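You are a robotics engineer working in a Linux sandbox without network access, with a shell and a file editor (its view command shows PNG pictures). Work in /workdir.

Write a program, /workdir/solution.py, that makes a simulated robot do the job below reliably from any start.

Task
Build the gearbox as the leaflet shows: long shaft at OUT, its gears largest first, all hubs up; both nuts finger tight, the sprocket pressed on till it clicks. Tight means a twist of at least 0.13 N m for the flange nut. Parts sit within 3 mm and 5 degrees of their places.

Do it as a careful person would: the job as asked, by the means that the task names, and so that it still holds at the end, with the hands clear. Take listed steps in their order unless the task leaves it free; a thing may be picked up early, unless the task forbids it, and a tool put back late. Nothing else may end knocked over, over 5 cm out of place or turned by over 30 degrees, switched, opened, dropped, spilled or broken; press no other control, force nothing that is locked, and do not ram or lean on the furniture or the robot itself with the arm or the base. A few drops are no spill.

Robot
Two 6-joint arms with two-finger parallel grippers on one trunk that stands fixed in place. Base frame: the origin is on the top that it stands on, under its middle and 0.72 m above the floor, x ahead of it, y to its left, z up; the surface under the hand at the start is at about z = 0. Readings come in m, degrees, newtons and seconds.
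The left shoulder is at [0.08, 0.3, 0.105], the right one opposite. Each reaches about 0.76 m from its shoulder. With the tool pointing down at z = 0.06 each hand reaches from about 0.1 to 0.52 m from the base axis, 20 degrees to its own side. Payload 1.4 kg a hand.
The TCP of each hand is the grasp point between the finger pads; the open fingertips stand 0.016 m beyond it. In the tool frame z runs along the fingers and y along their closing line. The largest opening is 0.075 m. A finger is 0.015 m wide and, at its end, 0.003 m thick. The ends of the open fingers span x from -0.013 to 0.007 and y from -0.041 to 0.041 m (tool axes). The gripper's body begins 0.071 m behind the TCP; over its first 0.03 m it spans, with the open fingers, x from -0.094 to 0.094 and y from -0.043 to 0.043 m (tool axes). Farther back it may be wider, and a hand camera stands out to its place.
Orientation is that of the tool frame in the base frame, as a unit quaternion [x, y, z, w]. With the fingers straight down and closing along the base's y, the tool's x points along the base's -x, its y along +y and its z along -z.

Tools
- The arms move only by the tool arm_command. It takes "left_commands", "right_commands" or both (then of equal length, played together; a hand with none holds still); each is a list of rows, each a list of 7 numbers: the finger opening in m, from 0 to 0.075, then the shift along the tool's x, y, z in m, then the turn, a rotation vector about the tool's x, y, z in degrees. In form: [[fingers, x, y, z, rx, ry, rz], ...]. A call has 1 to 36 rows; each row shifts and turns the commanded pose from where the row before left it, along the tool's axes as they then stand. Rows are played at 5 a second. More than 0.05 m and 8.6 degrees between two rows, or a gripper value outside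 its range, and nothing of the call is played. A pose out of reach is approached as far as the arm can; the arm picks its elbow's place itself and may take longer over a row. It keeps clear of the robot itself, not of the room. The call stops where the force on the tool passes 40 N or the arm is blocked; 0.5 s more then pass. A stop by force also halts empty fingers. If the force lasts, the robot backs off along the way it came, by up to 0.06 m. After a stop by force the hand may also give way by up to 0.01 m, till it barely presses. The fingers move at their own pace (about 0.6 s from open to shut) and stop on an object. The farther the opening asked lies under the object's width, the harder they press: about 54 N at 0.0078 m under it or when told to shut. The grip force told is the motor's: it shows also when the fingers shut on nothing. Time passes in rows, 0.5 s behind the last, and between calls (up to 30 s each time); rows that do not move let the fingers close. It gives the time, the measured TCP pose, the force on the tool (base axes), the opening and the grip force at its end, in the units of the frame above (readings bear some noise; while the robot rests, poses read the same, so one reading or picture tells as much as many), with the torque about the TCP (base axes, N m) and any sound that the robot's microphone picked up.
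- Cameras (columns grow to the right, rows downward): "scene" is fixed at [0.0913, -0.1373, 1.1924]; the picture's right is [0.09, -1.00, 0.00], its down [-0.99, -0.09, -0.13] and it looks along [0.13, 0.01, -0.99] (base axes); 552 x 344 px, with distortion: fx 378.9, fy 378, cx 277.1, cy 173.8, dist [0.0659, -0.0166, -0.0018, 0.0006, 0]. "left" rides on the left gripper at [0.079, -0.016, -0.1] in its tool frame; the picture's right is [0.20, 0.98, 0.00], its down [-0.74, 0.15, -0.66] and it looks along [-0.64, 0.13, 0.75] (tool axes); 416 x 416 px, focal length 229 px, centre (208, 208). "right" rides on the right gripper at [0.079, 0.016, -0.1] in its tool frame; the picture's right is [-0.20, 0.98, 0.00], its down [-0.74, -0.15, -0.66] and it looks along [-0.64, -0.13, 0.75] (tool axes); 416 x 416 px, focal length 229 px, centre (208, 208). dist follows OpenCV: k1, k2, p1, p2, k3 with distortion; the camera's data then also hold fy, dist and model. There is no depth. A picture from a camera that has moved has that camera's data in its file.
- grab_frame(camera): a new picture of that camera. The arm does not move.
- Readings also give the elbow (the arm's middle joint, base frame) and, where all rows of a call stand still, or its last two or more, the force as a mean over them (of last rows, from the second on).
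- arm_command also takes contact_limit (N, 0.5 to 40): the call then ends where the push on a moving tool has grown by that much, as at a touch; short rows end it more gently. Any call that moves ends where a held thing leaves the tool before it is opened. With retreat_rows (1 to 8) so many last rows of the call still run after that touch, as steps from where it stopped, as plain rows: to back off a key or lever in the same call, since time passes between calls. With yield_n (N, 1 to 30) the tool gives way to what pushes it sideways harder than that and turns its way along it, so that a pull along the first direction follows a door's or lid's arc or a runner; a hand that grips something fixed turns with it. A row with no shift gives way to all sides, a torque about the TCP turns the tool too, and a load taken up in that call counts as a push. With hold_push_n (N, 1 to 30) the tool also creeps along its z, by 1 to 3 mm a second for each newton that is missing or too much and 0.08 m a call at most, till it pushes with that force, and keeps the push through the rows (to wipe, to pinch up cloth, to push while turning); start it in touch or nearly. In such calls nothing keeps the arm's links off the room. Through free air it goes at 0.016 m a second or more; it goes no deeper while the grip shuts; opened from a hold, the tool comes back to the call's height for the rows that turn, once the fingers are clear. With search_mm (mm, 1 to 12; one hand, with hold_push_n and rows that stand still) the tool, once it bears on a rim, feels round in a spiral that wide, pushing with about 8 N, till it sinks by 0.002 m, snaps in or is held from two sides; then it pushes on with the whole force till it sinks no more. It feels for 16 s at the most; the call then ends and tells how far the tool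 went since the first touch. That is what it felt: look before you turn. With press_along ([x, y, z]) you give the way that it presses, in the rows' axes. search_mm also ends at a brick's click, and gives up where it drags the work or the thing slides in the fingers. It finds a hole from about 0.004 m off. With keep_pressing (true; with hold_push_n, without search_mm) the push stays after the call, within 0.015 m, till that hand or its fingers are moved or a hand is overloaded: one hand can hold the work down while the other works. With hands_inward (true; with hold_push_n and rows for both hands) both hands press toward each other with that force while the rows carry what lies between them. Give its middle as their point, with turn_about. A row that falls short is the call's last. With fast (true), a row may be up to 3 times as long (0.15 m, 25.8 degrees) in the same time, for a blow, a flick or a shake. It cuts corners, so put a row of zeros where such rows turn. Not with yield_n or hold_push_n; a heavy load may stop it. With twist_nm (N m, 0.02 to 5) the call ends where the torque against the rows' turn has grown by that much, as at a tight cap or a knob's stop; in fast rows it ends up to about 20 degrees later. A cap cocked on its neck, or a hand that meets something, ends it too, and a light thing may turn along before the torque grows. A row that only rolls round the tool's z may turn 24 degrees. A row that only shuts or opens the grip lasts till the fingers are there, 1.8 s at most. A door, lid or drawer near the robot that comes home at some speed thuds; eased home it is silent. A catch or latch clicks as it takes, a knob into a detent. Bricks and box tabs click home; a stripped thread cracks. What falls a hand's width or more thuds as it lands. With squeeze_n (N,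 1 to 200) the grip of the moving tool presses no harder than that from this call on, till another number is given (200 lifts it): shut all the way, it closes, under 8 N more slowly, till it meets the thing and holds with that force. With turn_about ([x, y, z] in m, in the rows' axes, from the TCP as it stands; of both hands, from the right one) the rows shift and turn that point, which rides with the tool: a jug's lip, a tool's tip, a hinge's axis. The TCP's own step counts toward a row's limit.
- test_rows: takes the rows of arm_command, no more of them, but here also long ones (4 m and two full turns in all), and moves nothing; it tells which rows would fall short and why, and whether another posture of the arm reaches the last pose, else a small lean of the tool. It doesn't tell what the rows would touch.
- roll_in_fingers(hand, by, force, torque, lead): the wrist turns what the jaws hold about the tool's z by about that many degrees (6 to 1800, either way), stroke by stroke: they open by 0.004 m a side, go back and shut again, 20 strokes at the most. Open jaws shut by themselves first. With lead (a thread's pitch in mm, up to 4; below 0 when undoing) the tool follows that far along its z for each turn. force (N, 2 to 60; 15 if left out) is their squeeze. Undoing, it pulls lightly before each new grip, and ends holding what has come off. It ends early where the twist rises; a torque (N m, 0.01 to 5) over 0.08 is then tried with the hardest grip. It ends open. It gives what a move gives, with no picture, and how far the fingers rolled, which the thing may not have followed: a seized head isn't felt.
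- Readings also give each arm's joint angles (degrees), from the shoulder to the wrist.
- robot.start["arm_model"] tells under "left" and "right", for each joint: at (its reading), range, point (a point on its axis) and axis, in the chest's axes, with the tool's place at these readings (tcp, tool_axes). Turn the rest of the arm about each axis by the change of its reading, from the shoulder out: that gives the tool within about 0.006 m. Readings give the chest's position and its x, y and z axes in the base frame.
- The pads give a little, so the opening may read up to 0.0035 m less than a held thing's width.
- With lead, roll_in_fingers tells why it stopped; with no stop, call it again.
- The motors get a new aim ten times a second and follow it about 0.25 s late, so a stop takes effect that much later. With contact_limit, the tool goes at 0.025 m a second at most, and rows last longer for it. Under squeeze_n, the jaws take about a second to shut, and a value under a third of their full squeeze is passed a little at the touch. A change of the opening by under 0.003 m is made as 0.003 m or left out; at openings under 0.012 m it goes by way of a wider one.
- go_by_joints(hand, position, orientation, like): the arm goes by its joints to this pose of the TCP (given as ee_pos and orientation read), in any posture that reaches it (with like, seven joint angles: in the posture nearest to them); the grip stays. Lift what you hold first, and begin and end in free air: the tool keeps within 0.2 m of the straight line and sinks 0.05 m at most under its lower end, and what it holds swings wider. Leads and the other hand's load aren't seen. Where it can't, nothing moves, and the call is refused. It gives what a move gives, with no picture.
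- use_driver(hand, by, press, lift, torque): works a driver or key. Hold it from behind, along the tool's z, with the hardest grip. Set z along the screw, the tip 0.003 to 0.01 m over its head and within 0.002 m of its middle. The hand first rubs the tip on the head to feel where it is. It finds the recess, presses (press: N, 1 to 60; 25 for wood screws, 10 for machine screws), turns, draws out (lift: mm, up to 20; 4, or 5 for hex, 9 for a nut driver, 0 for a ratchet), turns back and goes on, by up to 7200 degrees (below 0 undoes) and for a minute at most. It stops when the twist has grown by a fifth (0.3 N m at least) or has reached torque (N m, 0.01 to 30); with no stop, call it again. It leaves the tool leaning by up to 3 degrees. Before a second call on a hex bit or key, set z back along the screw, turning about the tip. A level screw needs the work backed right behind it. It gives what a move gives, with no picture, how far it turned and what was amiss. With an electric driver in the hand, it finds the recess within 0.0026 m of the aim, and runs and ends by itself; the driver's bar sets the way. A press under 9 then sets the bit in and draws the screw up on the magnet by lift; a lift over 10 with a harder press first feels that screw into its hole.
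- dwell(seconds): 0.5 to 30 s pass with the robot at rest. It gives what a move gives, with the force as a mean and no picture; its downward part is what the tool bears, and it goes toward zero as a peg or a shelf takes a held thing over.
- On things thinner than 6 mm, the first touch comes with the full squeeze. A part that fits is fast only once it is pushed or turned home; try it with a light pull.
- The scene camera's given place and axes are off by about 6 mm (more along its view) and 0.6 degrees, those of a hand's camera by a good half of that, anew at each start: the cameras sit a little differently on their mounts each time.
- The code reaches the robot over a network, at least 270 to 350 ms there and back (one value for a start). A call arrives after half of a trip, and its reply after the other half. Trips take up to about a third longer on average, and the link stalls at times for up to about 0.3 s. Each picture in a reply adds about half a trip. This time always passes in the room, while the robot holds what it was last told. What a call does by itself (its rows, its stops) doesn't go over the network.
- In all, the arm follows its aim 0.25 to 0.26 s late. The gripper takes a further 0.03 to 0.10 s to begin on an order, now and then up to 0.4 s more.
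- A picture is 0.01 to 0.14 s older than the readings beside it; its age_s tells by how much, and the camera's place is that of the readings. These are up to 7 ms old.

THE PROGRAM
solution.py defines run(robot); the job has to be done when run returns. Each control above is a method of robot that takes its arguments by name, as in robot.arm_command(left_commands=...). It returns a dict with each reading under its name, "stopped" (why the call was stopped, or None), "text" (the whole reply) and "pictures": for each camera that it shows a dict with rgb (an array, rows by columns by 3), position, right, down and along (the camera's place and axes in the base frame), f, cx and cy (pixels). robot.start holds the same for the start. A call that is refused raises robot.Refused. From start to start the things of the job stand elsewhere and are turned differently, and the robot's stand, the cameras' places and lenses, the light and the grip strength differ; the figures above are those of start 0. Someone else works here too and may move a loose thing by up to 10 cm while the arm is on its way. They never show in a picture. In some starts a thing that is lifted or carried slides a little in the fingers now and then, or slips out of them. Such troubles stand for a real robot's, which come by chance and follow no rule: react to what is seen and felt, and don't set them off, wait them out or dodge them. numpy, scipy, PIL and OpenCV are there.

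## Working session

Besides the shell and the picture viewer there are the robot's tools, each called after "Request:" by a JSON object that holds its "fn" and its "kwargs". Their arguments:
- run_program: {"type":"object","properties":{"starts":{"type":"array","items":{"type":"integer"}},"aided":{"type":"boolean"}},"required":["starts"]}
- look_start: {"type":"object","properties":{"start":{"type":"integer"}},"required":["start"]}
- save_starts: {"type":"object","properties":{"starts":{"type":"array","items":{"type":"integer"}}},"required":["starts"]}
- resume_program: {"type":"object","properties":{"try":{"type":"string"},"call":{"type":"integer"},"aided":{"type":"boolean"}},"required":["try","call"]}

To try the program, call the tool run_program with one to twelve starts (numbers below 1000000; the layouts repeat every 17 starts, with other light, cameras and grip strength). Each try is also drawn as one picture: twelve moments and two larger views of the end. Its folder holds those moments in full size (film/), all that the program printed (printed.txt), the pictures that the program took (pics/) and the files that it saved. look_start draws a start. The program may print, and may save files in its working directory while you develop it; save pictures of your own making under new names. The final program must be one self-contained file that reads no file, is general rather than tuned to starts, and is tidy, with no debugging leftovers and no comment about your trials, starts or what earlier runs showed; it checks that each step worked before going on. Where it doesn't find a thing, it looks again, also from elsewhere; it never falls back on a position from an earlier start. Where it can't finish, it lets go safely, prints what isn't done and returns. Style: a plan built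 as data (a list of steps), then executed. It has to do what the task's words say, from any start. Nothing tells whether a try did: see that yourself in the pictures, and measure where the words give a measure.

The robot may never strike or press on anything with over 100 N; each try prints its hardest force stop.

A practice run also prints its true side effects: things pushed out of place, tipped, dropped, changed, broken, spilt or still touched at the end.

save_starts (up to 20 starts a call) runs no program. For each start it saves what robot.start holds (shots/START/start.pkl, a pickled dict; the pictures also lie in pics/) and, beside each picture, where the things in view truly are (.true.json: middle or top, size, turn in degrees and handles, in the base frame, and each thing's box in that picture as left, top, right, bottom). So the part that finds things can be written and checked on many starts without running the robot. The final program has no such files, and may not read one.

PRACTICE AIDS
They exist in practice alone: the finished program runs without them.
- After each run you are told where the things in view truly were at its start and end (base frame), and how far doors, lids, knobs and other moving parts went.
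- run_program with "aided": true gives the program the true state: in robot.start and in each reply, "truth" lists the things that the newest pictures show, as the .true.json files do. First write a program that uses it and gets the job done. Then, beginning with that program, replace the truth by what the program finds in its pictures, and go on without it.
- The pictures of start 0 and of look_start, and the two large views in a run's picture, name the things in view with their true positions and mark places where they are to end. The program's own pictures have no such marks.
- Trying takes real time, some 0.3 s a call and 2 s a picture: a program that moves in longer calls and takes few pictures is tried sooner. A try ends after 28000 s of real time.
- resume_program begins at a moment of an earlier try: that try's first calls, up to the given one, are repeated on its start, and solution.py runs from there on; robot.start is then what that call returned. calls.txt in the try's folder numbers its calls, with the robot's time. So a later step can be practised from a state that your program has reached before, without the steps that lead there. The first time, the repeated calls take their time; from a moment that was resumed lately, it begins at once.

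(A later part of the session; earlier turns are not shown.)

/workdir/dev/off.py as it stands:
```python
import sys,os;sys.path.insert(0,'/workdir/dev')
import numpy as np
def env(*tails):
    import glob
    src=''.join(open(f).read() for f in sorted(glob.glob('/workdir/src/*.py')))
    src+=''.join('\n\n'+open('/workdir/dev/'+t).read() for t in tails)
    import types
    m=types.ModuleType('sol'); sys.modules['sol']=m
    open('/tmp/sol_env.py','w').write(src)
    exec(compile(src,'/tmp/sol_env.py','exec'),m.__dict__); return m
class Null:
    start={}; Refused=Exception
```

```bash
cd /workdir && cat src/c_vision.py
```

```text
# -------------------------------------------------------------------- vision

LAYER = 6 * MM
STRONG = 0.12
GLINT_TRUST = 0.03  # a bright line on a rounded edge wanders with the light


def sample(image, pixels):
    """Bilinear values of an image at an array of pixels with two leading axes."""
    return cv2.remap(image, (pixels - 0.5).astype(np.float32), None, cv2.INTER_LINEAR, borderMode=cv2.BORDER_REPLICATE)


def response(step, ridge, contrasts):
    """How well steps and ridges across edges answer the contrasts expected there."""
    return (step * contrasts[..., :3]).sum(-1) + ridge[..., 0] * contrasts[..., 3] + abs(step[..., 0]) * contrasts[..., 4]


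def peaks_of(scores, apart, count):
    """The indices of the highest local maxima."""
    scores = np.float32(scores)
    peaks = np.argwhere((scores >= cv2.dilate(scores, np.ones((apart, apart), np.uint8))) & (scores != 0))
    return [tuple(peak) for peak in peaks[np.argsort(-scores[tuple(peaks.T)])[:count]]]


def hidden_by(points, eye, solids, shrink=0.8 * MM):
    """Which points lie behind one of the upright cylinders, seen from the eye."""
    if not len(solids):
        return np.zeros(len(points), bool)
    sight = (eye - points)[:, None]
    rise = np.where(abs(sight[..., 2]) < 1e-6, 1e-6, sight[..., 2])
    ends = np.sort([(solids[:, 3] + shrink - points[:, 2:]) / rise, (solids[:, 4] - shrink - points[:, 2:]) / rise], axis=0)
    first, last = np.maximum(ends[0], 0), np.minimum(ends[1], 1)
    offset = solids[None, :, :2] - points[:, None, :2]
    nearest = np.clip((offset * sight[..., :2]).sum(-1) / ((sight[..., :2] ** 2).sum(-1) + 1e-12), first, np.maximum(first, last))
    return ((last > first) & (length(nearest[..., None] * sight[..., :2] - offset) < solids[:, 2] - shrink)).any(1)


class View:
    """A picture in logarithmic brightness and opponent colours, with the camera's pose."""

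    def __init__(self, picture):
        axes = np.array([picture["right"], picture["down"], picture["along"]]).T
        self.told = frame(Rotation.from_matrix(axes).as_matrix(), picture["position"])
        self.pose = self.told
        self.focal = np.array([picture["f"], picture.get("fy", picture["f"])])
        self.centre = np.array([picture["cx"], picture["cy"]])
        self.distortion = picture.get("dist")
        red, green, blue = cv2.split(np.log(cv2.GaussianBlur(np.float32(picture["rgb"]), (0, 0), 0.7) + 12))
        self.image = cv2.merge([(red + green + blue) / 3, red - green, blue - (red + green) / 2])
        self.free = np.ones(red.shape, np.float32)

    @property
    def eye(self):
        return self.pose[:3, 3]

    @property
    def aim(self):
        """About the middle of the bench that a hand's camera shows."""
        return self.eye + self.pose[:3, 2] * 0.6 * self.eye[2]

    def project(self, points):
        local = (points - self.eye) @ self.pose[:3, :3]
        flat = np.where(local[..., 2:] > 0.01, local[..., :2] / np.maximum(local[..., 2:], 0.01), 9.0)
        if self.distortion is not None:
            k1, k2, p1, p2, k3 = self.distortion
            x, y = np.moveaxis(np.clip(flat, -1.3, 1.3), -1, 0)
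            square = x * x + y * y
            gain = 1 + square * (k1 + square * (k2 + square * k3))
            flat = np.stack([x * gain + 2 * p1 * x * y + p2 * (square + 2 * x * x),
                             y * gain + 2 * p2 * x * y + p1 * (square + 2 * y * y)], -1)
        return flat * self.focal + self.centre

    def inside(self, pixels, border=3):
        return ((pixels > border) & (pixels < np.array(self.free.shape[::-1]) - border)).all(-1)

    def shows(self, pixels):
        return self.inside(pixels) & (sample(self.free, np.atleast_2d(pixels)[None] if pixels.ndim < 3 else pixels)
                                      .reshape(pixels.shape[:-1]) > 0.5)

    def colours(self, points):
        """The picture at those of the points that it shows."""
        pixels = self.project(points)
        return sample(self.image, pixels[None])[0][self.shows(pixels)]

    def paint_match(self, shape, pose):
        """From 0 to 1, how well a thing of that shape there would have the right hue."""
        height, radius, hue = shape.paint
        painted = circle(height * Z, radius, LIGHT)[:, :3]
        if shape.teeth:
            painted = painted[~hidden_by(painted, carry(inverse(pose), self.eye), np.array(shape.solids[:1]) * MM, -MM)]
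        if len(painted) < 6:
            return 0.0
        own, bench = self.colours(carry(pose, painted)), self.colours(pose[:3, 3] * [1, 1, 0] + circle(0 * Z, 50, LIGHT)[:, :3])
        if len(own) < 6 or len(bench) < 10:
            return 0.0
        miss = np.median(own, 0)[1:] - np.median(bench, 0)[1:] - hue
        return np.exp(-(length(miss) / (0.2 + 0.35 * length(hue))) ** 4)

    def teeth_match(self, shape, pose):
        """From 0 to 1, how clearly the picture shows a gear's number of teeth on its pitch circle."""
        angles = np.arange(4 * shape.teeth) * np.pi / 2 / shape.teeth
        height = TEETH_TALL - 1.5 if carry(inverse(pose), self.eye)[2] > 0 else 1.5
        circuit = np.c_[np.cos(angles), np.sin(angles), 0 * angles] * (1.25 * shape.teeth + 0.5) + height * Z
        pixels = self.project(carry(pose, circuit * MM))
        beats = sample(self.image, pixels[None])[0, :, 0].reshape(-1, 4) @ [1, 1j, -1, -1j] * self.shows(pixels).reshape(-1, 4).all(1)
        return np.clip(abs(sum(np.roll(beats, step) for step in range(4))).mean() / 0.4 - 0.4, 0, 1)

    def posed(self, pose):
        view = copy.copy(self)
        view.pose = pose
        return view

    def coarser(self, shape, pose):
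        """The view with pixels no finer than suits the rough outline of a fallen thing."""
        pixel = min(np.ptp(shape.rims, axis=0).max() / 28, 1.3 * MM)
        scale, view = min(length(shape.middle(pose) - self.eye) / self.focal[0] / pixel, 1), copy.copy(self)
        view.image, view.free = (cv2.resize(image, None, fx=scale, fy=scale, interpolation=cv2.INTER_AREA) for image in (self.image, self.free))
        view.focal, view.centre = self.focal * scale, self.centre * scale
        return view

    def hide_gripper(self, tool, width):
        """Blanks out the fingers and the gripper's body."""
        covered = np.zeros(self.free.shape, np.uint8)
        body = np.array(list(itertools.product((16, -60), (-70, 70), (-69, -80))))
        pieces = [body]
        for sign in (1, -1):
            corners = np.array(finger_lines(width / MM, sign))
            pieces += [corners[:, step:step + 2].reshape(-1, 3) for step in range(len(FINGER_Z) - 1)]
        for piece in pieces:
            cv2.fillConvexPoly(covered, cv2.convexHull(np.int32(self.project(carry(tool, piece * MM)))), 1)
        self.free = np.float32(cv2.dilate(np.maximum.accumulate(covered * (np.arange(len(covered)) > 340)[:, None], 0).astype(np.uint8)
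                                          | covered, np.ones((5, 5), np.uint8)) == 0)


@dataclass
class Match:
    """An outline laid on a picture: the twist that fits, its information, and how much of it was found."""
    twist: np.ndarray
    information: np.ndarray
    target: np.ndarray
    share: float
    count: int
    score: float


class Outline:
    """The edge points of a thing that a view should show, and the search for them."""

    def __init__(self, view, shape, pose, solids, masked=True):
        self.view, self.shape, self.pose, self.solids, self.masked = view, shape, pose, solids, masked

    def lay(self, twist):
        """Pixels, normals in the picture, their derivative by the twist, and contrasts."""
        view, pose = self.view, twisted(self.pose, twist)
        rows = self.shape.rows(carry(inverse(pose), view.eye))
        points = carry(pose, rows[:, :3])
        pixels = view.project(points)
        seen = (view.shows(pixels) if self.masked else view.inside(pixels)) & ~hidden_by(points, view.eye, self.solids, -0.7 * MM)
        rows, points, pixels = rows[seen], points[seen], pixels[seen]
        by_shift = np.stack([view.project(points + 1e-5 * axis) - pixels for axis in (X, Y, Z)], -1) / 1e-5
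        along, outward = (np.einsum("nij,nj->ni", by_shift, rows[:, part] @ pose[:3, :3].T) for part in (slice(3, 6), slice(6, 9)))
        normals = along[:, ::-1] * [1, -1] / (length(along)[:, None] + 1e-9)
        normals *= np.sign((normals * outward).sum(1))[:, None]
        derivative = np.concatenate([np.cross((points - pose[:3, 3])[:, None], by_shift), by_shift], -1)
        return pixels, normals, derivative, rows[:, 9:]

    def leeway(self, derivative, spread):
        """The covariance of the outline's slide in the picture, and the likeliest twist for a slide."""
        mean = derivative.mean(0)
        scatter = mean @ spread @ mean.T
        return scatter + np.eye(2), spread @ mean.T @ np.linalg.inv(scatter + 0.01 * np.eye(2))

    def coarse(self, twist, spread, tries):
        """The best few twists from sliding the outline over the picture."""
        pixels, normals, derivative, contrasts = self.lay(twist)
        if len(pixels) < 8:
            return []
        scatter, gain = self.leeway(derivative, spread)
        if np.trace(scatter) < 4.5:
            return [twist]
        reach = np.minimum(3.5 * np.sqrt(np.diag(scatter)), 60)
        slides = np.stack(np.meshgrid(*(np.arange(-half, half + 1, 1.5) for half in reach)), -1)
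        pick = slice(None, None, 1 + len(pixels) // 160)
        spots, normals, contrasts = slides.reshape(-1, 1, 2) + pixels[pick], normals[pick], contrasts[pick]
        inner, middle, outer = (sample(self.view.image, spots + step * normals) for step in (-2, 0, 2))
        answer = response(inner - outer, middle - (inner + outer) / 2, contrasts)
        found = (np.tanh(answer / (2 * STRONG)) * self.view.inside(spots)).mean(1).reshape(slides.shape[:2])
        found = found - 0.01 * np.einsum("abi,ij,abj->ab", slides, np.linalg.inv(scatter), slides)
        return [twist + gain @ slides[peak] for peak in peaks_of(found, 5, tries)]

    def measure(self, pixels, normals, contrasts, reach):
        """How far along its normal each point's edge lies, and how clear that edge is."""
        steps = np.arange(-reach - 2, reach + 2.1, 0.5)
        spots = pixels[:, None] + steps[:, None] * normals[:, None]
        tangents = normals[:, None, ::-1] * [1, -1]
        profile = sum(sample(self.view.image, spots + step * tangents) for step in (-0.8, 0, 0.8)) / 3
        answer = response(profile[:, 3:-5] - profile[:, 5:-3], profile[:, 4:-4] - (profile[:, :-8] + profile[:, 8:]) / 2, contrasts[:, None])
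        steps = steps[4:-4]
        before, here, after = answer[:, :-2], answer[:, 1:-1], answer[:, 2:]
        merit = np.where((here >= before) & (here >= after), here, 0) * np.exp(-0.5 * (steps[1:-1] / reach) ** 2)
        best = (np.arange(len(pixels)), merit.argmax(1))
        offsets = steps[1:-1][best[1]] + 0.25 * (before - after)[best] / np.minimum((before - 2 * here + after)[best], -1e-6)
        clear = np.where(merit[best] > 0.2 * STRONG, np.minimum(here[best] / STRONG, 1), 0)
        return np.where(clear > 0, offsets, 0), clear

    def refine(self, twist, spread, reaches):
        for reach in reaches:
            pixels, normals, derivative, contrasts = self.lay(twist)
            if len(pixels) < 8:
                return None
            offsets, clear = self.measure(pixels, normals, contrasts, reach)
            slope = np.einsum("ni,nij->nj", normals, derivative)
            wanted, misses, glint = offsets + slope @ twist, offsets, contrasts[:, 3] > 0
            trust = np.where(glint & (reach < 3), GLINT_TRUST, 1)
            for scale in (reach, reach / 2, reach / 4):
                weights = trust * clear / (1 + (misses / scale) ** 2) / 0.6 ** 2
                information, target = slope.T @ (weights[:, None] * slope), slope.T @ (weights * wanted)
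                pull = np.linalg.solve(np.eye(6) + information @ spread, target)
                twist = spread @ pull
                misses = wanted - slope @ twist
        found = (np.minimum(2 * clear, 1) * np.exp(-0.5 * (misses / np.where(glint, 1.2, 0.7)) ** 2)).sum()
        return Match(twist, information, target, found / len(pixels), len(pixels), found / (len(pixels) + 10) - 0.004 * pull @ twist)

    def match(self, spread, tries=3):
        """The best fit, given the covariance of the thing's twist against the camera."""
        axis, period = self.pose[:3, 2], self.shape.period
        doubt = np.sqrt(max(axis @ spread[:3, :3] @ axis, 0))
        step = 4 * DEG if period >= np.pi else period / 5
        yaws = np.arange(-2, 3) * step if period and doubt > 0.6 * step else [0.0]
        starts = [twist for yaw in yaws for twist in self.coarse(np.r_[yaw * axis, 0, 0, 0], spread, tries if len(yaws) == 1 else 1)]
        best = self.best_of(starts, spread, (4, 3, 2.5, 2, 1.5, 1.5))
        if best and 14 <= best.count < 120 and best.share < 0.85:
            scatter, gain = self.leeway(self.lay(best.twist)[2], spread)
            nudges = [2.5 * level(angle)[:2] for angle in np.arange(6) * 60 * DEG]
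            starts = [best.twist + gain @ nudge for nudge in nudges if nudge @ np.linalg.solve(scatter - 0.99 * np.eye(2), nudge) < 16]
            best = self.best_of(starts, spread, (2, 1.5, 1.5, 1.5), best)
        return best

    def best_of(self, starts, spread, reaches, *known):
        matches = [*known, *(self.refine(twist, spread, reaches) for twist in starts)]
        return max((match for match in matches if match), key=lambda match: match.score, default=None)


class Overhead:
    """A view laid out on level planes, on which the marks of a shape vote for its place."""

    def __init__(self, view, middle, half, cell):
        self.view, self.cell, self.planes, self.answers = view, cell, {}, {}
        steps = np.arange(-half, half, cell)
        self.grid = np.stack(np.meshgrid(middle[0] + steps, middle[1] + steps, [0.0]), -1)[:, :, 0]

    def slid(self, plane, shift):
        """At each cell, the plane's value that far from it."""
        matrix = np.c_[np.eye(2), -shift[:2] / self.cell]
        return cv2.warpAffine(plane, matrix, plane.shape[1::-1], borderMode=cv2.BORDER_REPLICATE)

    def answer(self, height, step, gap, *contrast):
        """How well each cell answers one kind of mark; step is its direction in sixteenths of a turn."""
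        if height not in self.planes:
            pixels = self.view.project(self.grid + height * Z)
            self.planes[height] = sample(self.view.image, pixels), np.float32(self.view.shows(pixels))
        plane, shown = self.planes[height]
        inner, outer = (self.slid(plane, sign * gap * level(step * np.pi / 8)) for sign in (-1, 1))
        return shown * np.tanh(response(inner - outer, plane - (inner + outer) / 2, np.float32(contrast)) / (2 * STRONG))

    def overlap(self, place):
        """The cells that lie that far from others, and those others."""
        size, steps = len(self.grid), (round(place[1] / self.cell), round(place[0] / self.cell))
        return (tuple(slice(max(sign * step, 0), max(size + min(sign * step, 0), 0)) for step in steps) for sign in (1, -1))

    def votes(self, marks, pose):
        places, normals = carry(pose, marks[:, :3]), marks[:, 6:9] @ pose[:3, :3].T
        kinds = np.c_[places[:, 2].round(3), np.round(heading(normals.T) / (np.pi / 8)) % 16, length(normals).round(4), marks[:, 9:]]
        total = np.zeros(self.grid.shape[:2], np.float32)
        for place, kind in zip(places.tolist(), map(tuple, kinds.tolist())):
            if kind not in self.answers:
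                self.answers[kind] = self.answer(*kind)
            source, sink = self.overlap(place)
            total[sink] += self.answers[kind][source]
        return total / len(marks)

    def marks_of(self, shape, pose):
        """Marks on level planes for what this view would show of a fallen shape in the grid's middle."""
        sight = self.view.eye - self.grid.mean((0, 1))
        rows = shape.rows(carry(inverse(pose), sight))
        rows = rows[np.linspace(0, len(rows) - 1, min(len(rows), 50)).astype(int)]
        places, tangents, outward = carry(pose, rows[:, :3]), rows[:, 3:6] @ pose[:3, :3].T, rows[:, 6:9] @ pose[:3, :3].T
        normals = np.cross(tangents, sight)
        normals *= np.sign((normals * outward).sum(1))[:, None] * [1, 1, 0]
        places += np.outer(np.round(places[:, 2] / LAYER) * LAYER - places[:, 2], sight / sight[2])
        return np.c_[places, tangents, 2.5 * MM * normals / (length(normals)[:, None] + 1e-9), rows[:, 9:]]

    def resting(self, tops, points):
        """How high a thing with these points must be lifted over each cell to clear the tops."""
        lift = np.full(tops.shape, -points[:, 2].min(), np.float32)
        for point in points.tolist():
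            source, sink = self.overlap(point)
            lift[sink] = np.maximum(lift[sink], tops[source] - point[2])
        return lift


def candidates(overheads, shape, count, yaws=None):
    """The best places for an upright shape on overheads that share a grid, as scores with poses."""
    grid = overheads[0].grid
    if yaws is None:
        yaws = np.arange(0, shape.period, 3 * DEG) if shape.period >= np.pi else [0.0]
    best, turned = np.zeros((2, len(grid), len(grid)), np.float32)
    for yaw in yaws:
        votes = np.mean([overhead.votes(shape.marks, upright(0, yaw)) for overhead in overheads], 0)
        best, turned = np.maximum(votes, best), np.where(votes > best, yaw, turned)
    return [(float(best[peak]), upright(grid[peak], turned[peak])) for peak in peaks_of(best, 9, count)]


def attitudes(shape):
    """Poses of a round part about its middle, with its axis in all directions that it could fall into."""
    pitches, step = (np.r_[0, 52:133:10], 4) if shape.tall > 0.05 else (np.arange(0, 181, 15), 15)
    for pitch in pitches * DEG:
        for yaw in np.linspace(0, 2 * np.pi, int(360 / step * np.sin(pitch)) + 1, endpoint=False):
            axes = turn(yaw * Z) @ turn(pitch * Y)
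            yield frame(axes, -axes[:, 2] * shape.tall / 2)


def fallen_candidates(overheads, shape, tops, supports, count):
    """The best poses for a part that lies any way up, given for each cell the least and the most height under it."""
    first, rims, found, chosen = overheads[0], shape.rims[::2], [], []
    for attitude in attitudes(shape):
        points = carry(attitude, rims)
        lowest = -points[:, 2].min()
        low, high = (first.resting(heights, points) - lowest for heights in (tops, supports))
        marks = [overhead.marks_of(shape, shifted(attitude, lowest * Z)) for overhead in overheads]
        for rise in np.arange(0, high.max() + LAYER / 2, LAYER):
            votes = sum(overhead.votes(own, upright(rise * Z)) for overhead, own in zip(overheads, marks)) / len(overheads)
            votes *= (rise > low - 4 * MM) & (rise < high + 4 * MM)
            found += [(votes[peak], shifted(attitude, first.grid[peak] + (lowest + rise) * Z)) for peak in peaks_of(votes * (votes > 0.3), 15, 3)]
    for vote, pose in sorted(found, key=lambda entry: -entry[0])[:3000]:
        alike = [other for _, other in chosen if length(shape.middle(other) - shape.middle(pose)) < 0.02]
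        if len(chosen) < count and len(alike) < 4 and all(other[:3, 2] @ pose[:3, 2] < 0.9 for other in alike):
            chosen.append((vote, pose))
    return chosen


def fit_fallen(views, shape, pose, solids):
    """Refines a fallen part's pose on several views; gives how much they look like it, and the pose."""
    lean = 3 if shape.tall > 0.05 else 8
    spread, noise = np.diag(sigmas_of(lean, lean, 2.5, 2) ** 2), np.diag(sigmas_of(0.5, 0.5, 1.5, 1.5) ** 2)
    for narrowing in (1, 4):
        matches = [Outline(view, shape, pose, solids).match(spread / narrowing + noise, 1) for view in views]
        information, target = np.linalg.inv(spread / narrowing), np.zeros(6)
        for match in filter(None, matches):
            damping = np.linalg.inv(np.eye(6) + match.information @ noise)
            information, target = information + damping @ match.information, target + damping @ match.target
        pose = grounded(shape, twisted(pose, np.linalg.solve(information, target)))
    return sum(match.score for match in filter(None, matches)) / len(views) * fallen_paint(views, shape, pose), pose


def fallen_paint(views, shape, pose):
    """From 0 to 1, how clearly the views show a gear's hub or teeth, or a nut's brass."""
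    if shape.teeth:
        return max(max(view.paint_match(shape, pose), view.teeth_match(shape, pose)) for view in views)
    return max(view.paint_match(shape, pose) for view in views) if shape.fallen is FALLEN_NUT else 1.0


def grounded(shape, pose):
    """The pose, raised if the thing would lie under the bench's top."""
    return shifted(pose, max(-carry(pose, shape.rims)[:, 2].min(), 0) * Z)
```

```bash
cd /workdir && ls dev runs | head -150; cat dev/x13.py; cat dev/trace.py; cat dev/sum.py; cat dev/fk.sh
```

```text
dev:
V.pkl
ba.py
ba_005_start8_left.pkl
base0.py
base1.py
bias.py
bias2.py
build.py
common.py
core.py
d005.pkl
dims.py
ed.py
ev.py
evd.py
evh.py
evs.py
fake.py
ffit.py
fk.sh
gauged.pkl
gauged2.pkl
hfit.py
hp.py
kin0.py
layouts.json
log.txt
m2.py
m3.py
meas.py
off.py
rect.py
rep.sh
sh.py
sum.py
t1.py
t10.py
t11.py
t12.py
t13.py
t14.py
t15.py
t16.py
t17.py
t18.py
t19.py
t2.py
t20.py
t21.py
t22.py
t23.py
t24.py
t25.py
t26.py
t27.py
t28.py
t29.py
t3.pkl
t3.py
t30.py
t31.py
t32.py
t4.py
t5.py
t6.py
t7.py
t8.py
t9.py
trace.py
u.py
x1.py
x10.py
x11.py
x12.py
x13.py
x2.py
x3.py
x4.py
x5.py
x6.py
x7.py
x8.py
x9.py
xh.py
xs.py

runs:
002_start1
003_start3
004_start5
005_start8
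006_start4
007_start8
008_start8
009_start8
010_start8
011_start8
012_start8
013_start8
014_start1
014_start6
015_start11
015_start15
015_start25
015_start4
016_start1
016_start11
016_start14
016_start8
017_start0
017_start1
017_start13
017_start14
017_start8
017_start9
018_start11
019_start1
019_start11
019_start13
019_start14
019_start3
019_start8
020_start8
021_start17
021_start19
021_start20
021_start22
021_start23
021_start24
021_start26
021_start28
021_start30
021_start31
022_start17
023_start20
023_start26
023_start28
def run(robot):
    robot = Tap(robot); job = Job(robot); rng = np.random.default_rng(int(robot.start['left_ee_pos'][0] * 1e4)); D = []
    try:
        job.survey(); log('leaflet', rel(job, job.leaflet), 'housing', mm(job.housing.position), 'missing', [p.kind for p in job.parts if not p.known], job.arm.reply['t'])
        save(job, 's')
        gears = [p for p in job.parts if p.shape.teeth]
        todo = [p for p in job.parts if p.kind in ('short shaft', 'long shaft', 'bearing', 'nut', 'sprocket')] + list(rng.choice(gears, 5, replace=False))
        inside = set(rng.choice(len(todo), 3, replace=False))
        for k, part in enumerate(todo):
            if not part.known: continue
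            try:
                mode = 'in' if k in inside else 'plain' if 'shaft' in part.kind else rng.choice(['edge', 'flip'])
                tilts = [40, 30, 20] if mode in ('flip', 'edge') else [10, 20, 30]
                grasp = next((g for t in tilts for arm in ([job.arm] if mode == 'in' else job.arms) for g in [job.best_grasp(arm, part, job.berth_of(part), t * DEG)] if g), None)
                if not grasp: continue
                arm = grasp.arm; job.pick(part, grasp); spot = part.position * [1, 1, 0]
                goal = None
                if mode == 'plain': goal = arm.lifted(arm.pose, arm.pose[2, 3] + .07); goal = twisted(goal, np.r_[rng.normal(0, 4, 2) * DEG, 0, rng.normal(0, .006, 2), 0])
                elif mode == 'in':
                    spot = job.place(rng.uniform(-40, 40), 0) + rng.uniform(-.03, .03) * level(job.ahead); goal = arm.lifted(frame(tool_axes(job.ahead, .2), spot), .17 + .04 * ('shaft' in part.kind))
                else:
                    want = grasp.tilt - (rng.uniform(85, 95) if mode == 'edge' else rng.uniform(115, 130)) * DEG
                    for s, h, dy in itertools.product([spot] + job.free_spots(part, [arm]), (.035, .05, .07, .09, .11), (90, -90, 70, -70)):
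                        p = frame(tool_axes(heading(s - arm.foot) + dy * DEG, want), s + h * Z)
                        if arm.slack(p) > 3 * DEG and job.clearance(arm, p, job.hull(arm), job.solids(part)) > .006 and job.column(arm, p, .19): goal, spot = p, s; break
                if goal is None: goal = arm.lifted(arm.pose, .1)
                if mode == 'plain': arm.follow(job.column(arm, arm.pose, goal[2, 3])[1:] + [goal])
                else: job.travel(arm, goal)
                arm.held = None; part.known = False; arm.set_opening(OPEN); arm.play(arm.still(6)); job.draw_back()
                first = len(SHOTS); chances = np.exp(-length(job.cells - spot) / .06); used = []
                for n in range(3):
                    def worth(o):
                        eye = (o[1] @ o[0].camera.local)[:3, 3]
                        return chances @ o[2] * min([1] + [length(eye - e) / .15 for e in used]) * (1 if o[0] is arm else .3)
                    a, pose, _ = max(job.outlooks, key=worth); used.append((pose @ a.camera.local)[:3, 3])
                    job.park(job.other(a)); a.opening = OPEN; job.travel(a, pose); job.look(a)
                c = [t for t in robot.truth if kind_of(t['name']) == part.kind]
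                t = min(c, key=lambda t: length(np.array(t['centre']) - spot), default=None)
                log('DROP', part.kind, mode, mm(spot), t and (mm(t['centre']), t['tilt']))
                if t:
                    at = np.array(t['centre'])
                    for dy in (40, -40):
                        p = arm.lifted(frame(tool_axes(heading(at - arm.foot) + dy * DEG, .1), at), at[2] + .08)
                        if p is not None and job.clearance(arm, p, job.hull(arm), job.solids()) > .01: job.park(job.other(arm)); job.travel(arm, p); job.look(arm)
                D.append(dict(k=job.things.index(part), mode=mode, spot=spot, shots=list(range(first, len(SHOTS))), true=t))
            except Trouble as e:
                log('trouble', e); job.draw_back()
                for arm in job.arms:
                    if arm.held: arm.held.known = False; arm.held = None; arm.set_opening(OPEN)
    finally:
        pickle.dump(SHOTS, open('shots.pkl', 'wb')); pickle.dump(D, open('drops.pkl', 'wb'))
# ---------------- dev trace
_log = open('log.txt', 'a', buffering=1)
def log(*a): print(*a, file=_log)
def rel(room, th): return tw(twist_between(np.eye(4), inverse(room.housing.pose) @ th.pose))
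def tr(room, th):
    c = [t for t in room.robot.truth or [] if kind_of(t['name']) == th.kind]
    t = min(c, key=lambda t: length(np.array(t['centre']) - th.position), default=None)
    return t and f"true {mm(t['centre'][:2])} z{mm(t['foot_top_z'])} tilt {t['tilt']} yaw {t['yaw']}" or ''
def traced(cls, name, show):
    fn = getattr(cls, name)
    def wrap_(s, *a, **k):
        try: r = fn(s, *a, **k)
        except Trouble as e:
            if not getattr(e, 'logged', 0): log('   !!', s.robot.n, name, e); e.logged = 1
            raise
        log(f'  {s.robot.n} {name}', show(s, r, *a)); return r
    setattr(cls, name, wrap_)
def sounds(arm): return {k[:40]: str(v)[:90] for k, v in arm.reply.items() if k not in ('t', 'stopped', 'text', 'pictures', 'truth', 'stops so far', 'arm_model') and k.split('_')[0] not in SIDES and 'chest' not in k and 'joints allow' not in k} or ''
traced(Room, 'look', lambda s, r, arm, *th: f"{arm.side[0]}{len(SHOTS)} {r} " + (f"{th[0].kind} {rel(s, th[0])} at {mm(th[0].position)} {tr(s, th[0])}" if th else ''))
traced(Handler, 'close_on', lambda s, r, arm, th: f"{arm.side} {th.kind} w {mm(arm.width)} tilt {np.arccos(min(1, -arm.pose[2, 2])) / DEG:.0f} yaw {yaw_of(arm.pose) / DEG:.0f} at {mm(th.position)}")
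traced(Handler, 'put_down', lambda s, r, arm, spot, yaw: f"{mm(spot)}")
traced(Builder, 'push', lambda s, r, poses, *a: f"aim {mm((poses[-1] @ s.arm.held.local)[2, 3])} got {rel(s, s.arm.held)} F {s.arm.force}")
traced(Builder, 'press', lambda s, r, p, *a: f"{mm(p - s.housing.position)}")
traced(Builder, 'lies_home', lambda s, r, *a: r)
traced(Builder, 'stroke', lambda s, r, nut, y, h: f"{r[0]} turned {r[1] / DEG:.0f} stop {r[2]} h {h:.1f} T {s.arm.reply[s.arm.side + '_torque']}")
traced(Scout, 'adopt', lambda s, r, arm, th, pose: f"{th.kind} {s.seen.get(th)} {mm(pose[:2, 3])}")
traced(Handler, 'slide_attitude', lambda s, r, arm, th, end: r and f"{mm(th.position)} -> {mm(end)} {(np.array(r) / [DEG, DEG, DEG, MM]).round()}")
_push = Linkage.pushing
_play = Arm.play
def play2(s, rows, **o):
    r = _play(s, rows, **o)
    if rows and (sounds(s) or r and 'twist' not in r or s.held and s.held.kind == 'sprocket' and s.force[2] > 5): log('   ~~', s.robot.n, sounds(s), str(r)[:70], mm(s.pose[:3, 3]), s.force, s.held and tw(twist_between(np.eye(4), s.held.pose))[:2])
    return r
Arm.play = play2
_carry, _run, _init = Job.carry_out, run, Job.__init__
def carry2(s, step):
    save(s, str(len(s.fitted))); log('==', step, s.arm.reply['t'], 'call', s.robot.n); _carry(s, step)
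Job.carry_out = carry2
_print = print
def print(*a, **k):
    if 'file' not in k: _print('PRINT', *a, file=_log); a = [str(x)[:150] for x in a]
    _print(*a, **k)
def run(robot):
    try: _run(Tap(robot))
    finally: pickle.dump(SHOTS, open('shots.pkl', 'wb'))
"""sum.py RUN : one block a start"""
import sys,glob,re,os
for d in sorted(glob.glob('/workdir/runs/%s_*'%sys.argv[1]),key=lambda d:int(d.split('start')[1])):
    if not os.path.exists(d+'/log.txt'): print(d,'no log'); continue
    L=open(d+'/log.txt').read().split('\n'); st=[l for l in L if l.startswith('==')]; n=int(d.split('start')[1])
    print('#',os.path.basename(d),'L%d'%(n%17),'steps',len(st),'survey',st and st[0].split()[-3],'last',st and ' '.join(st[-1].split()[-3:]))
    cur='';seen=0
    for l in L:
        if l.startswith('=='): cur=l[3:].split(' on the')[0][:18]
        if l.startswith('   !!') or l.startswith('   ~~') and ('heard' in l or 'None' not in l) or l.startswith('PRINT') and ('Not done' in l or 'built' in l):
            seen+=1
            if seen<=int((sys.argv+[9])[2]) or l.startswith('PRINT'): print('  ',cur,'|',re.sub(r'\s+',' ',l)[:150])
#!/bin/bash
cd /workdir/dev; export OMP_NUM_THREADS=1 OPENBLAS_NUM_THREADS=1; (timeout 550 python fake.py "range(0,17,2)" $1 > /tmp/f0.txt 2>&1 & timeout 550 python fake.py "range(1,17,2)" $1 > /tmp/f1.txt 2>&1; wait); cat /tmp/f0.txt /tmp/f1.txt
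```

```bash
cd /workdir && cat dev/ed.py dev/build.py dev/common.py && cat dev/fake.py
```

```text
def sub(f,a,b,n=1):
    import glob
    f=glob.glob('/workdir/src/'+f+'*')[0]; s=open(f).read(); assert s.count(a)>=1,(f,a); assert n==0 or s.count(a)==n,(f,a,s.count(a)); open(f,'w').write(s.replace(a,b))
def cut(f,a,b,new):
    """replaces from a up to (not including) b"""
    import glob
    f=glob.glob('/workdir/src/'+f+'*')[0]; s=open(f).read(); assert s.count(a)==1,(f,a,s.count(a)); i=s.index(a); j=s.index(b,i+1) if b else len(s); open(f,'w').write(s[:i]+new+s[j:])
import glob,sys
src=''.join(open(f).read() for f in sorted(glob.glob('/workdir/src/*.py')))
open('/workdir/dev/core.py','w').write(src)
out=src+''.join('\n\n'+open('/workdir/dev/'+t).read() for t in sys.argv[1:])
open('/workdir/solution.py','w').write(out)
# ---------------- dev helpers
import pickle, os, sys, time
np.set_printoptions(precision=2, suppress=True, linewidth=170)
KIND = {'ball bearing': 'bearing', 'short input shaft': 'short shaft', 'long output shaft': 'long shaft', 'bearing bridge': 'bridge', 'flange nut': 'nut', 'drive sprocket': 'sprocket'}
def kind_of(n): return KIND.get(n, n.replace('-hubbed', ''))
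class Tap:
    """counts calls and logs replies"""
    def __init__(s, robot, n=0):
        s.r = robot; s.start = robot.start; s.Refused = robot.Refused; s.n = n; s.truth = robot.start.get('truth'); s.f = open('replies.txt', 'a')
    def __getattr__(s, k):
        if k.startswith('__'): raise AttributeError(k)
        def call(**a):
            rep = getattr(s.r, k)(**a); s.n += 1
            if 'truth' in rep: s.truth = rep['truth']
            opts = {x: (y if 'commands' not in x else len(y)) for x, y in a.items()}
            s.f.write(f"{s.n} {k} {opts} " + str({x: y for x, y in rep.items() if x not in ('text', 'pictures', 'truth', 'chest position', 'chest axes') and 'elbow' not in x and (x.split('_')[0] not in SIDES or any(x.split('_')[0] in str(z) for z in (*a, *[v for v in a.values() if isinstance(v, str)])))}) + '\n'); s.f.flush()
            return rep
        return call
    def __getstate__(s): return {'n': s.n}
    def __setstate__(s, d): s.__dict__.update(d)
def by_truth(room, truth):
    T = {}
    for t in truth: T.setdefault(kind_of(t['name']), []).append(t)
    a, b = (np.array(T[k][0]['centre']) * [1, 1, 0] for k in ('long shaft', 'short shaft'))
    yaw = round((heading(b - a) / DEG - 90) / 45) * 45 * DEG
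    room.rack.put(None, upright((a + b) / 2, yaw), sigmas_of(.05, 1, 2, .2))
    h = (a + b) / 2 - turn(yaw * Z) @ [.115, .2, 0]
    room.housing.put(None, upright(h, yaw), sigmas_of(.02, .5, 2, .1))
    room.leaflet.put(None, upright(h + .185 * level(yaw), yaw), sigmas_of(.1, 5, 30, 1))
    for th in room.things[3:]:
        t = T[th.kind].pop()
        th.put(None, upright([*t['centre'][:2], t['foot_top_z'][0]], (t['yaw'] - (90 if th.kind == 'bridge' else 0)) * DEG), sigmas_of(.3, 30 if th.kind in ('nut', 'sprocket') else 2 if th.kind == 'bridge' else 0, 2, .3))
SHOTS = []
_pic, _sight = Room.picture, Room.sight
def pic2(s, arm):
    v = _pic(s, arm); SHOTS.append(dict(n=s.robot.n, side=arm.side, seen=[])); return v
def sight2(s, arm, view, thing, *a):
    r = _sight(s, arm, view, thing, *a)
    SHOTS[-1]['seen'].append((s.things.index(thing), r))
    SHOTS[-1].update(cam=arm.camera.pose, tool=arm.pose, told=arm.told, width=arm.width, errors=arm.errors.copy(), held=arm.held and s.things.index(arm.held),
                     poses=[t.pose if t.known else None for t in s.things], truth=s.robot.truth)
    return r
Room.picture, Room.sight = pic2, sight2
def save(job, tag):
    class P(pickle.Pickler):
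        def persistent_id(s, o):
            if isinstance(o, Shape): return ('shape', next(k for k, v in SHAPES.items() if v is o))
            if isinstance(o, Tap): return ('robot', '')
            if isinstance(o, type) and o.__name__ in globals() and globals()[o.__name__] is o and o.__module__ == Room.__module__: return ('class', o.__name__)
    P(open(f'state_{job.robot.n}_{tag}.pkl', 'wb')).dump(job)
    pickle.dump(SHOTS, open('shots.pkl', 'wb'))
def load(robot, path):
    tap = Tap(robot, int(os.path.basename(path).split('_')[1]))
    class U(pickle.Unpickler):
        def persistent_load(s, p): return SHAPES[p[1]] if p[0] == 'shape' else tap if p[0] == 'robot' else globals()[p[1]]
    return U(open(path, 'rb')).load()
def mm(v): return (np.asarray(v) * 1e3).round(1)
def tw(t): return np.r_[t[:3] / DEG, t[3:] / MM].round(1)
"""kinematic stand-in for the robot: checks the planner on all layouts"""
from off import *
import u, time, hp
os.makedirs('/tmp/fk',exist_ok=True); os.chdir('/tmp/fk'); M=env('common.py'); globals().update({k:v for k,v in vars(M).items() if not k.startswith('__')})
class Fake:
    Refused=RuntimeError
    def __init__(s,i):
        s.start=u.start(i); s.t=0; s.n=0; s.truth=hp.LAY[str(i)]
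        s.L={k:Linkage(s.start,k) for k in SIDES}
        s.P={k:frame(Rotation.from_quat(s.start[k+'_orientation']).as_matrix(),s.start[k+'_ee_pos']) for k in SIDES}
    def arm_command(s,**a):
        side='left' if 'left_commands' in a else 'right'; rows=a[side+'_commands']; stop=None
        for r in rows:
            p=s.P[side]@frame(turn(np.array(r[4:])*DEG),r[1:4]); s.t+=.2
            if s.L[side].slack(s.L[side].solve(p))<-.5*DEG: stop='out of reach %s'%(s.L[side].solve(p)/DEG).round(); break
            s.P[side]=p
        s.t+=.9; s.n+=1; p=s.P[side]
        return {'stopped':stop,side+'_width':rows[-1][0] or s.w,side+'_orientation':Rotation.from_matrix(p[:3,:3]).as_quat(),side+'_ee_pos':p[:3,3],side+'_contact_force':[0,0,0],side+'_torque':[0,0,0],'heard':'click'}
def setup(i,seed):
    rb=Fake(i); rb.w=0; room=Job(rb); by_truth(room,rb.truth); rng=np.random.default_rng(seed)
    for a in room.arms:
        if seed: a.errors[0]=rng.normal(0,2.8,6)*DEG; a.correct(np.zeros(24))
        room.draw_in(a,.2); room.choose_rest(a)
    return rb,room
def trial(i,seed):
    rb,room=setup(i,seed); picks=[]
    def look(arm,*th): rb.t+=.4; return [True]*len(th)
    room.look=look; M.log=lambda *a:0; M.rel=M.tr=M.sounds=lambda *a:0
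    co=room.close_on
    def close(arm,th): rb.w=GRIPS[th.kind].width; g=room.leeway(arm,arm.pose); picks.append('%s%d'%(arm.side[0],round(np.arctan2(arm.pose[2,0],-arm.pose[2,2])/DEG))+('(%d)'%(g*1e3) if g<.02 else '')); co(arm,th)
    room.close_on=close; sa=room.slide_attitude
    def att(arm,th,end):
        r=sa(arm,th,end)
        if r: picks.append('<%s %s>%s %s>'%(arm.side[0],mm(th.position[:2]).round(),mm(end[:2]).round(),(np.array(r)/[DEG,DEG,DEG,MM]).round()))
        return r
    room.slide_attitude=att
    out=[]; t0=time.process_time()
    for st in PLAN:
        th=room.choose(st.kind); picks.clear()
        try: st.fit(room,th,st.y,st.z); out.append('+'.join(picks))
        except Trouble as e:
            out.append('[%s %s: %s]'%(st.kind,mm(th.position[:2]),str(e)[-45:]))
            for a in room.arms: a.held=None
            for a in room.arms:
                p=rb.P[a.side]=room.rests[a]; a.read(p); a.aim=p
        th.put(room.housing,upright(np.array([0,st.y,st.z])*MM),sigmas_of(1,1,1,1)); room.fitted.append(th)
    print(i,seed,'t=%d cpu=%d'%(rb.t,time.process_time()-t0),' '.join(out),flush=True)
if __name__=='__main__':
    for i in eval(sys.argv[1]): trial(i,int(sys.argv[2]) and int(sys.argv[2])*100+i)
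```

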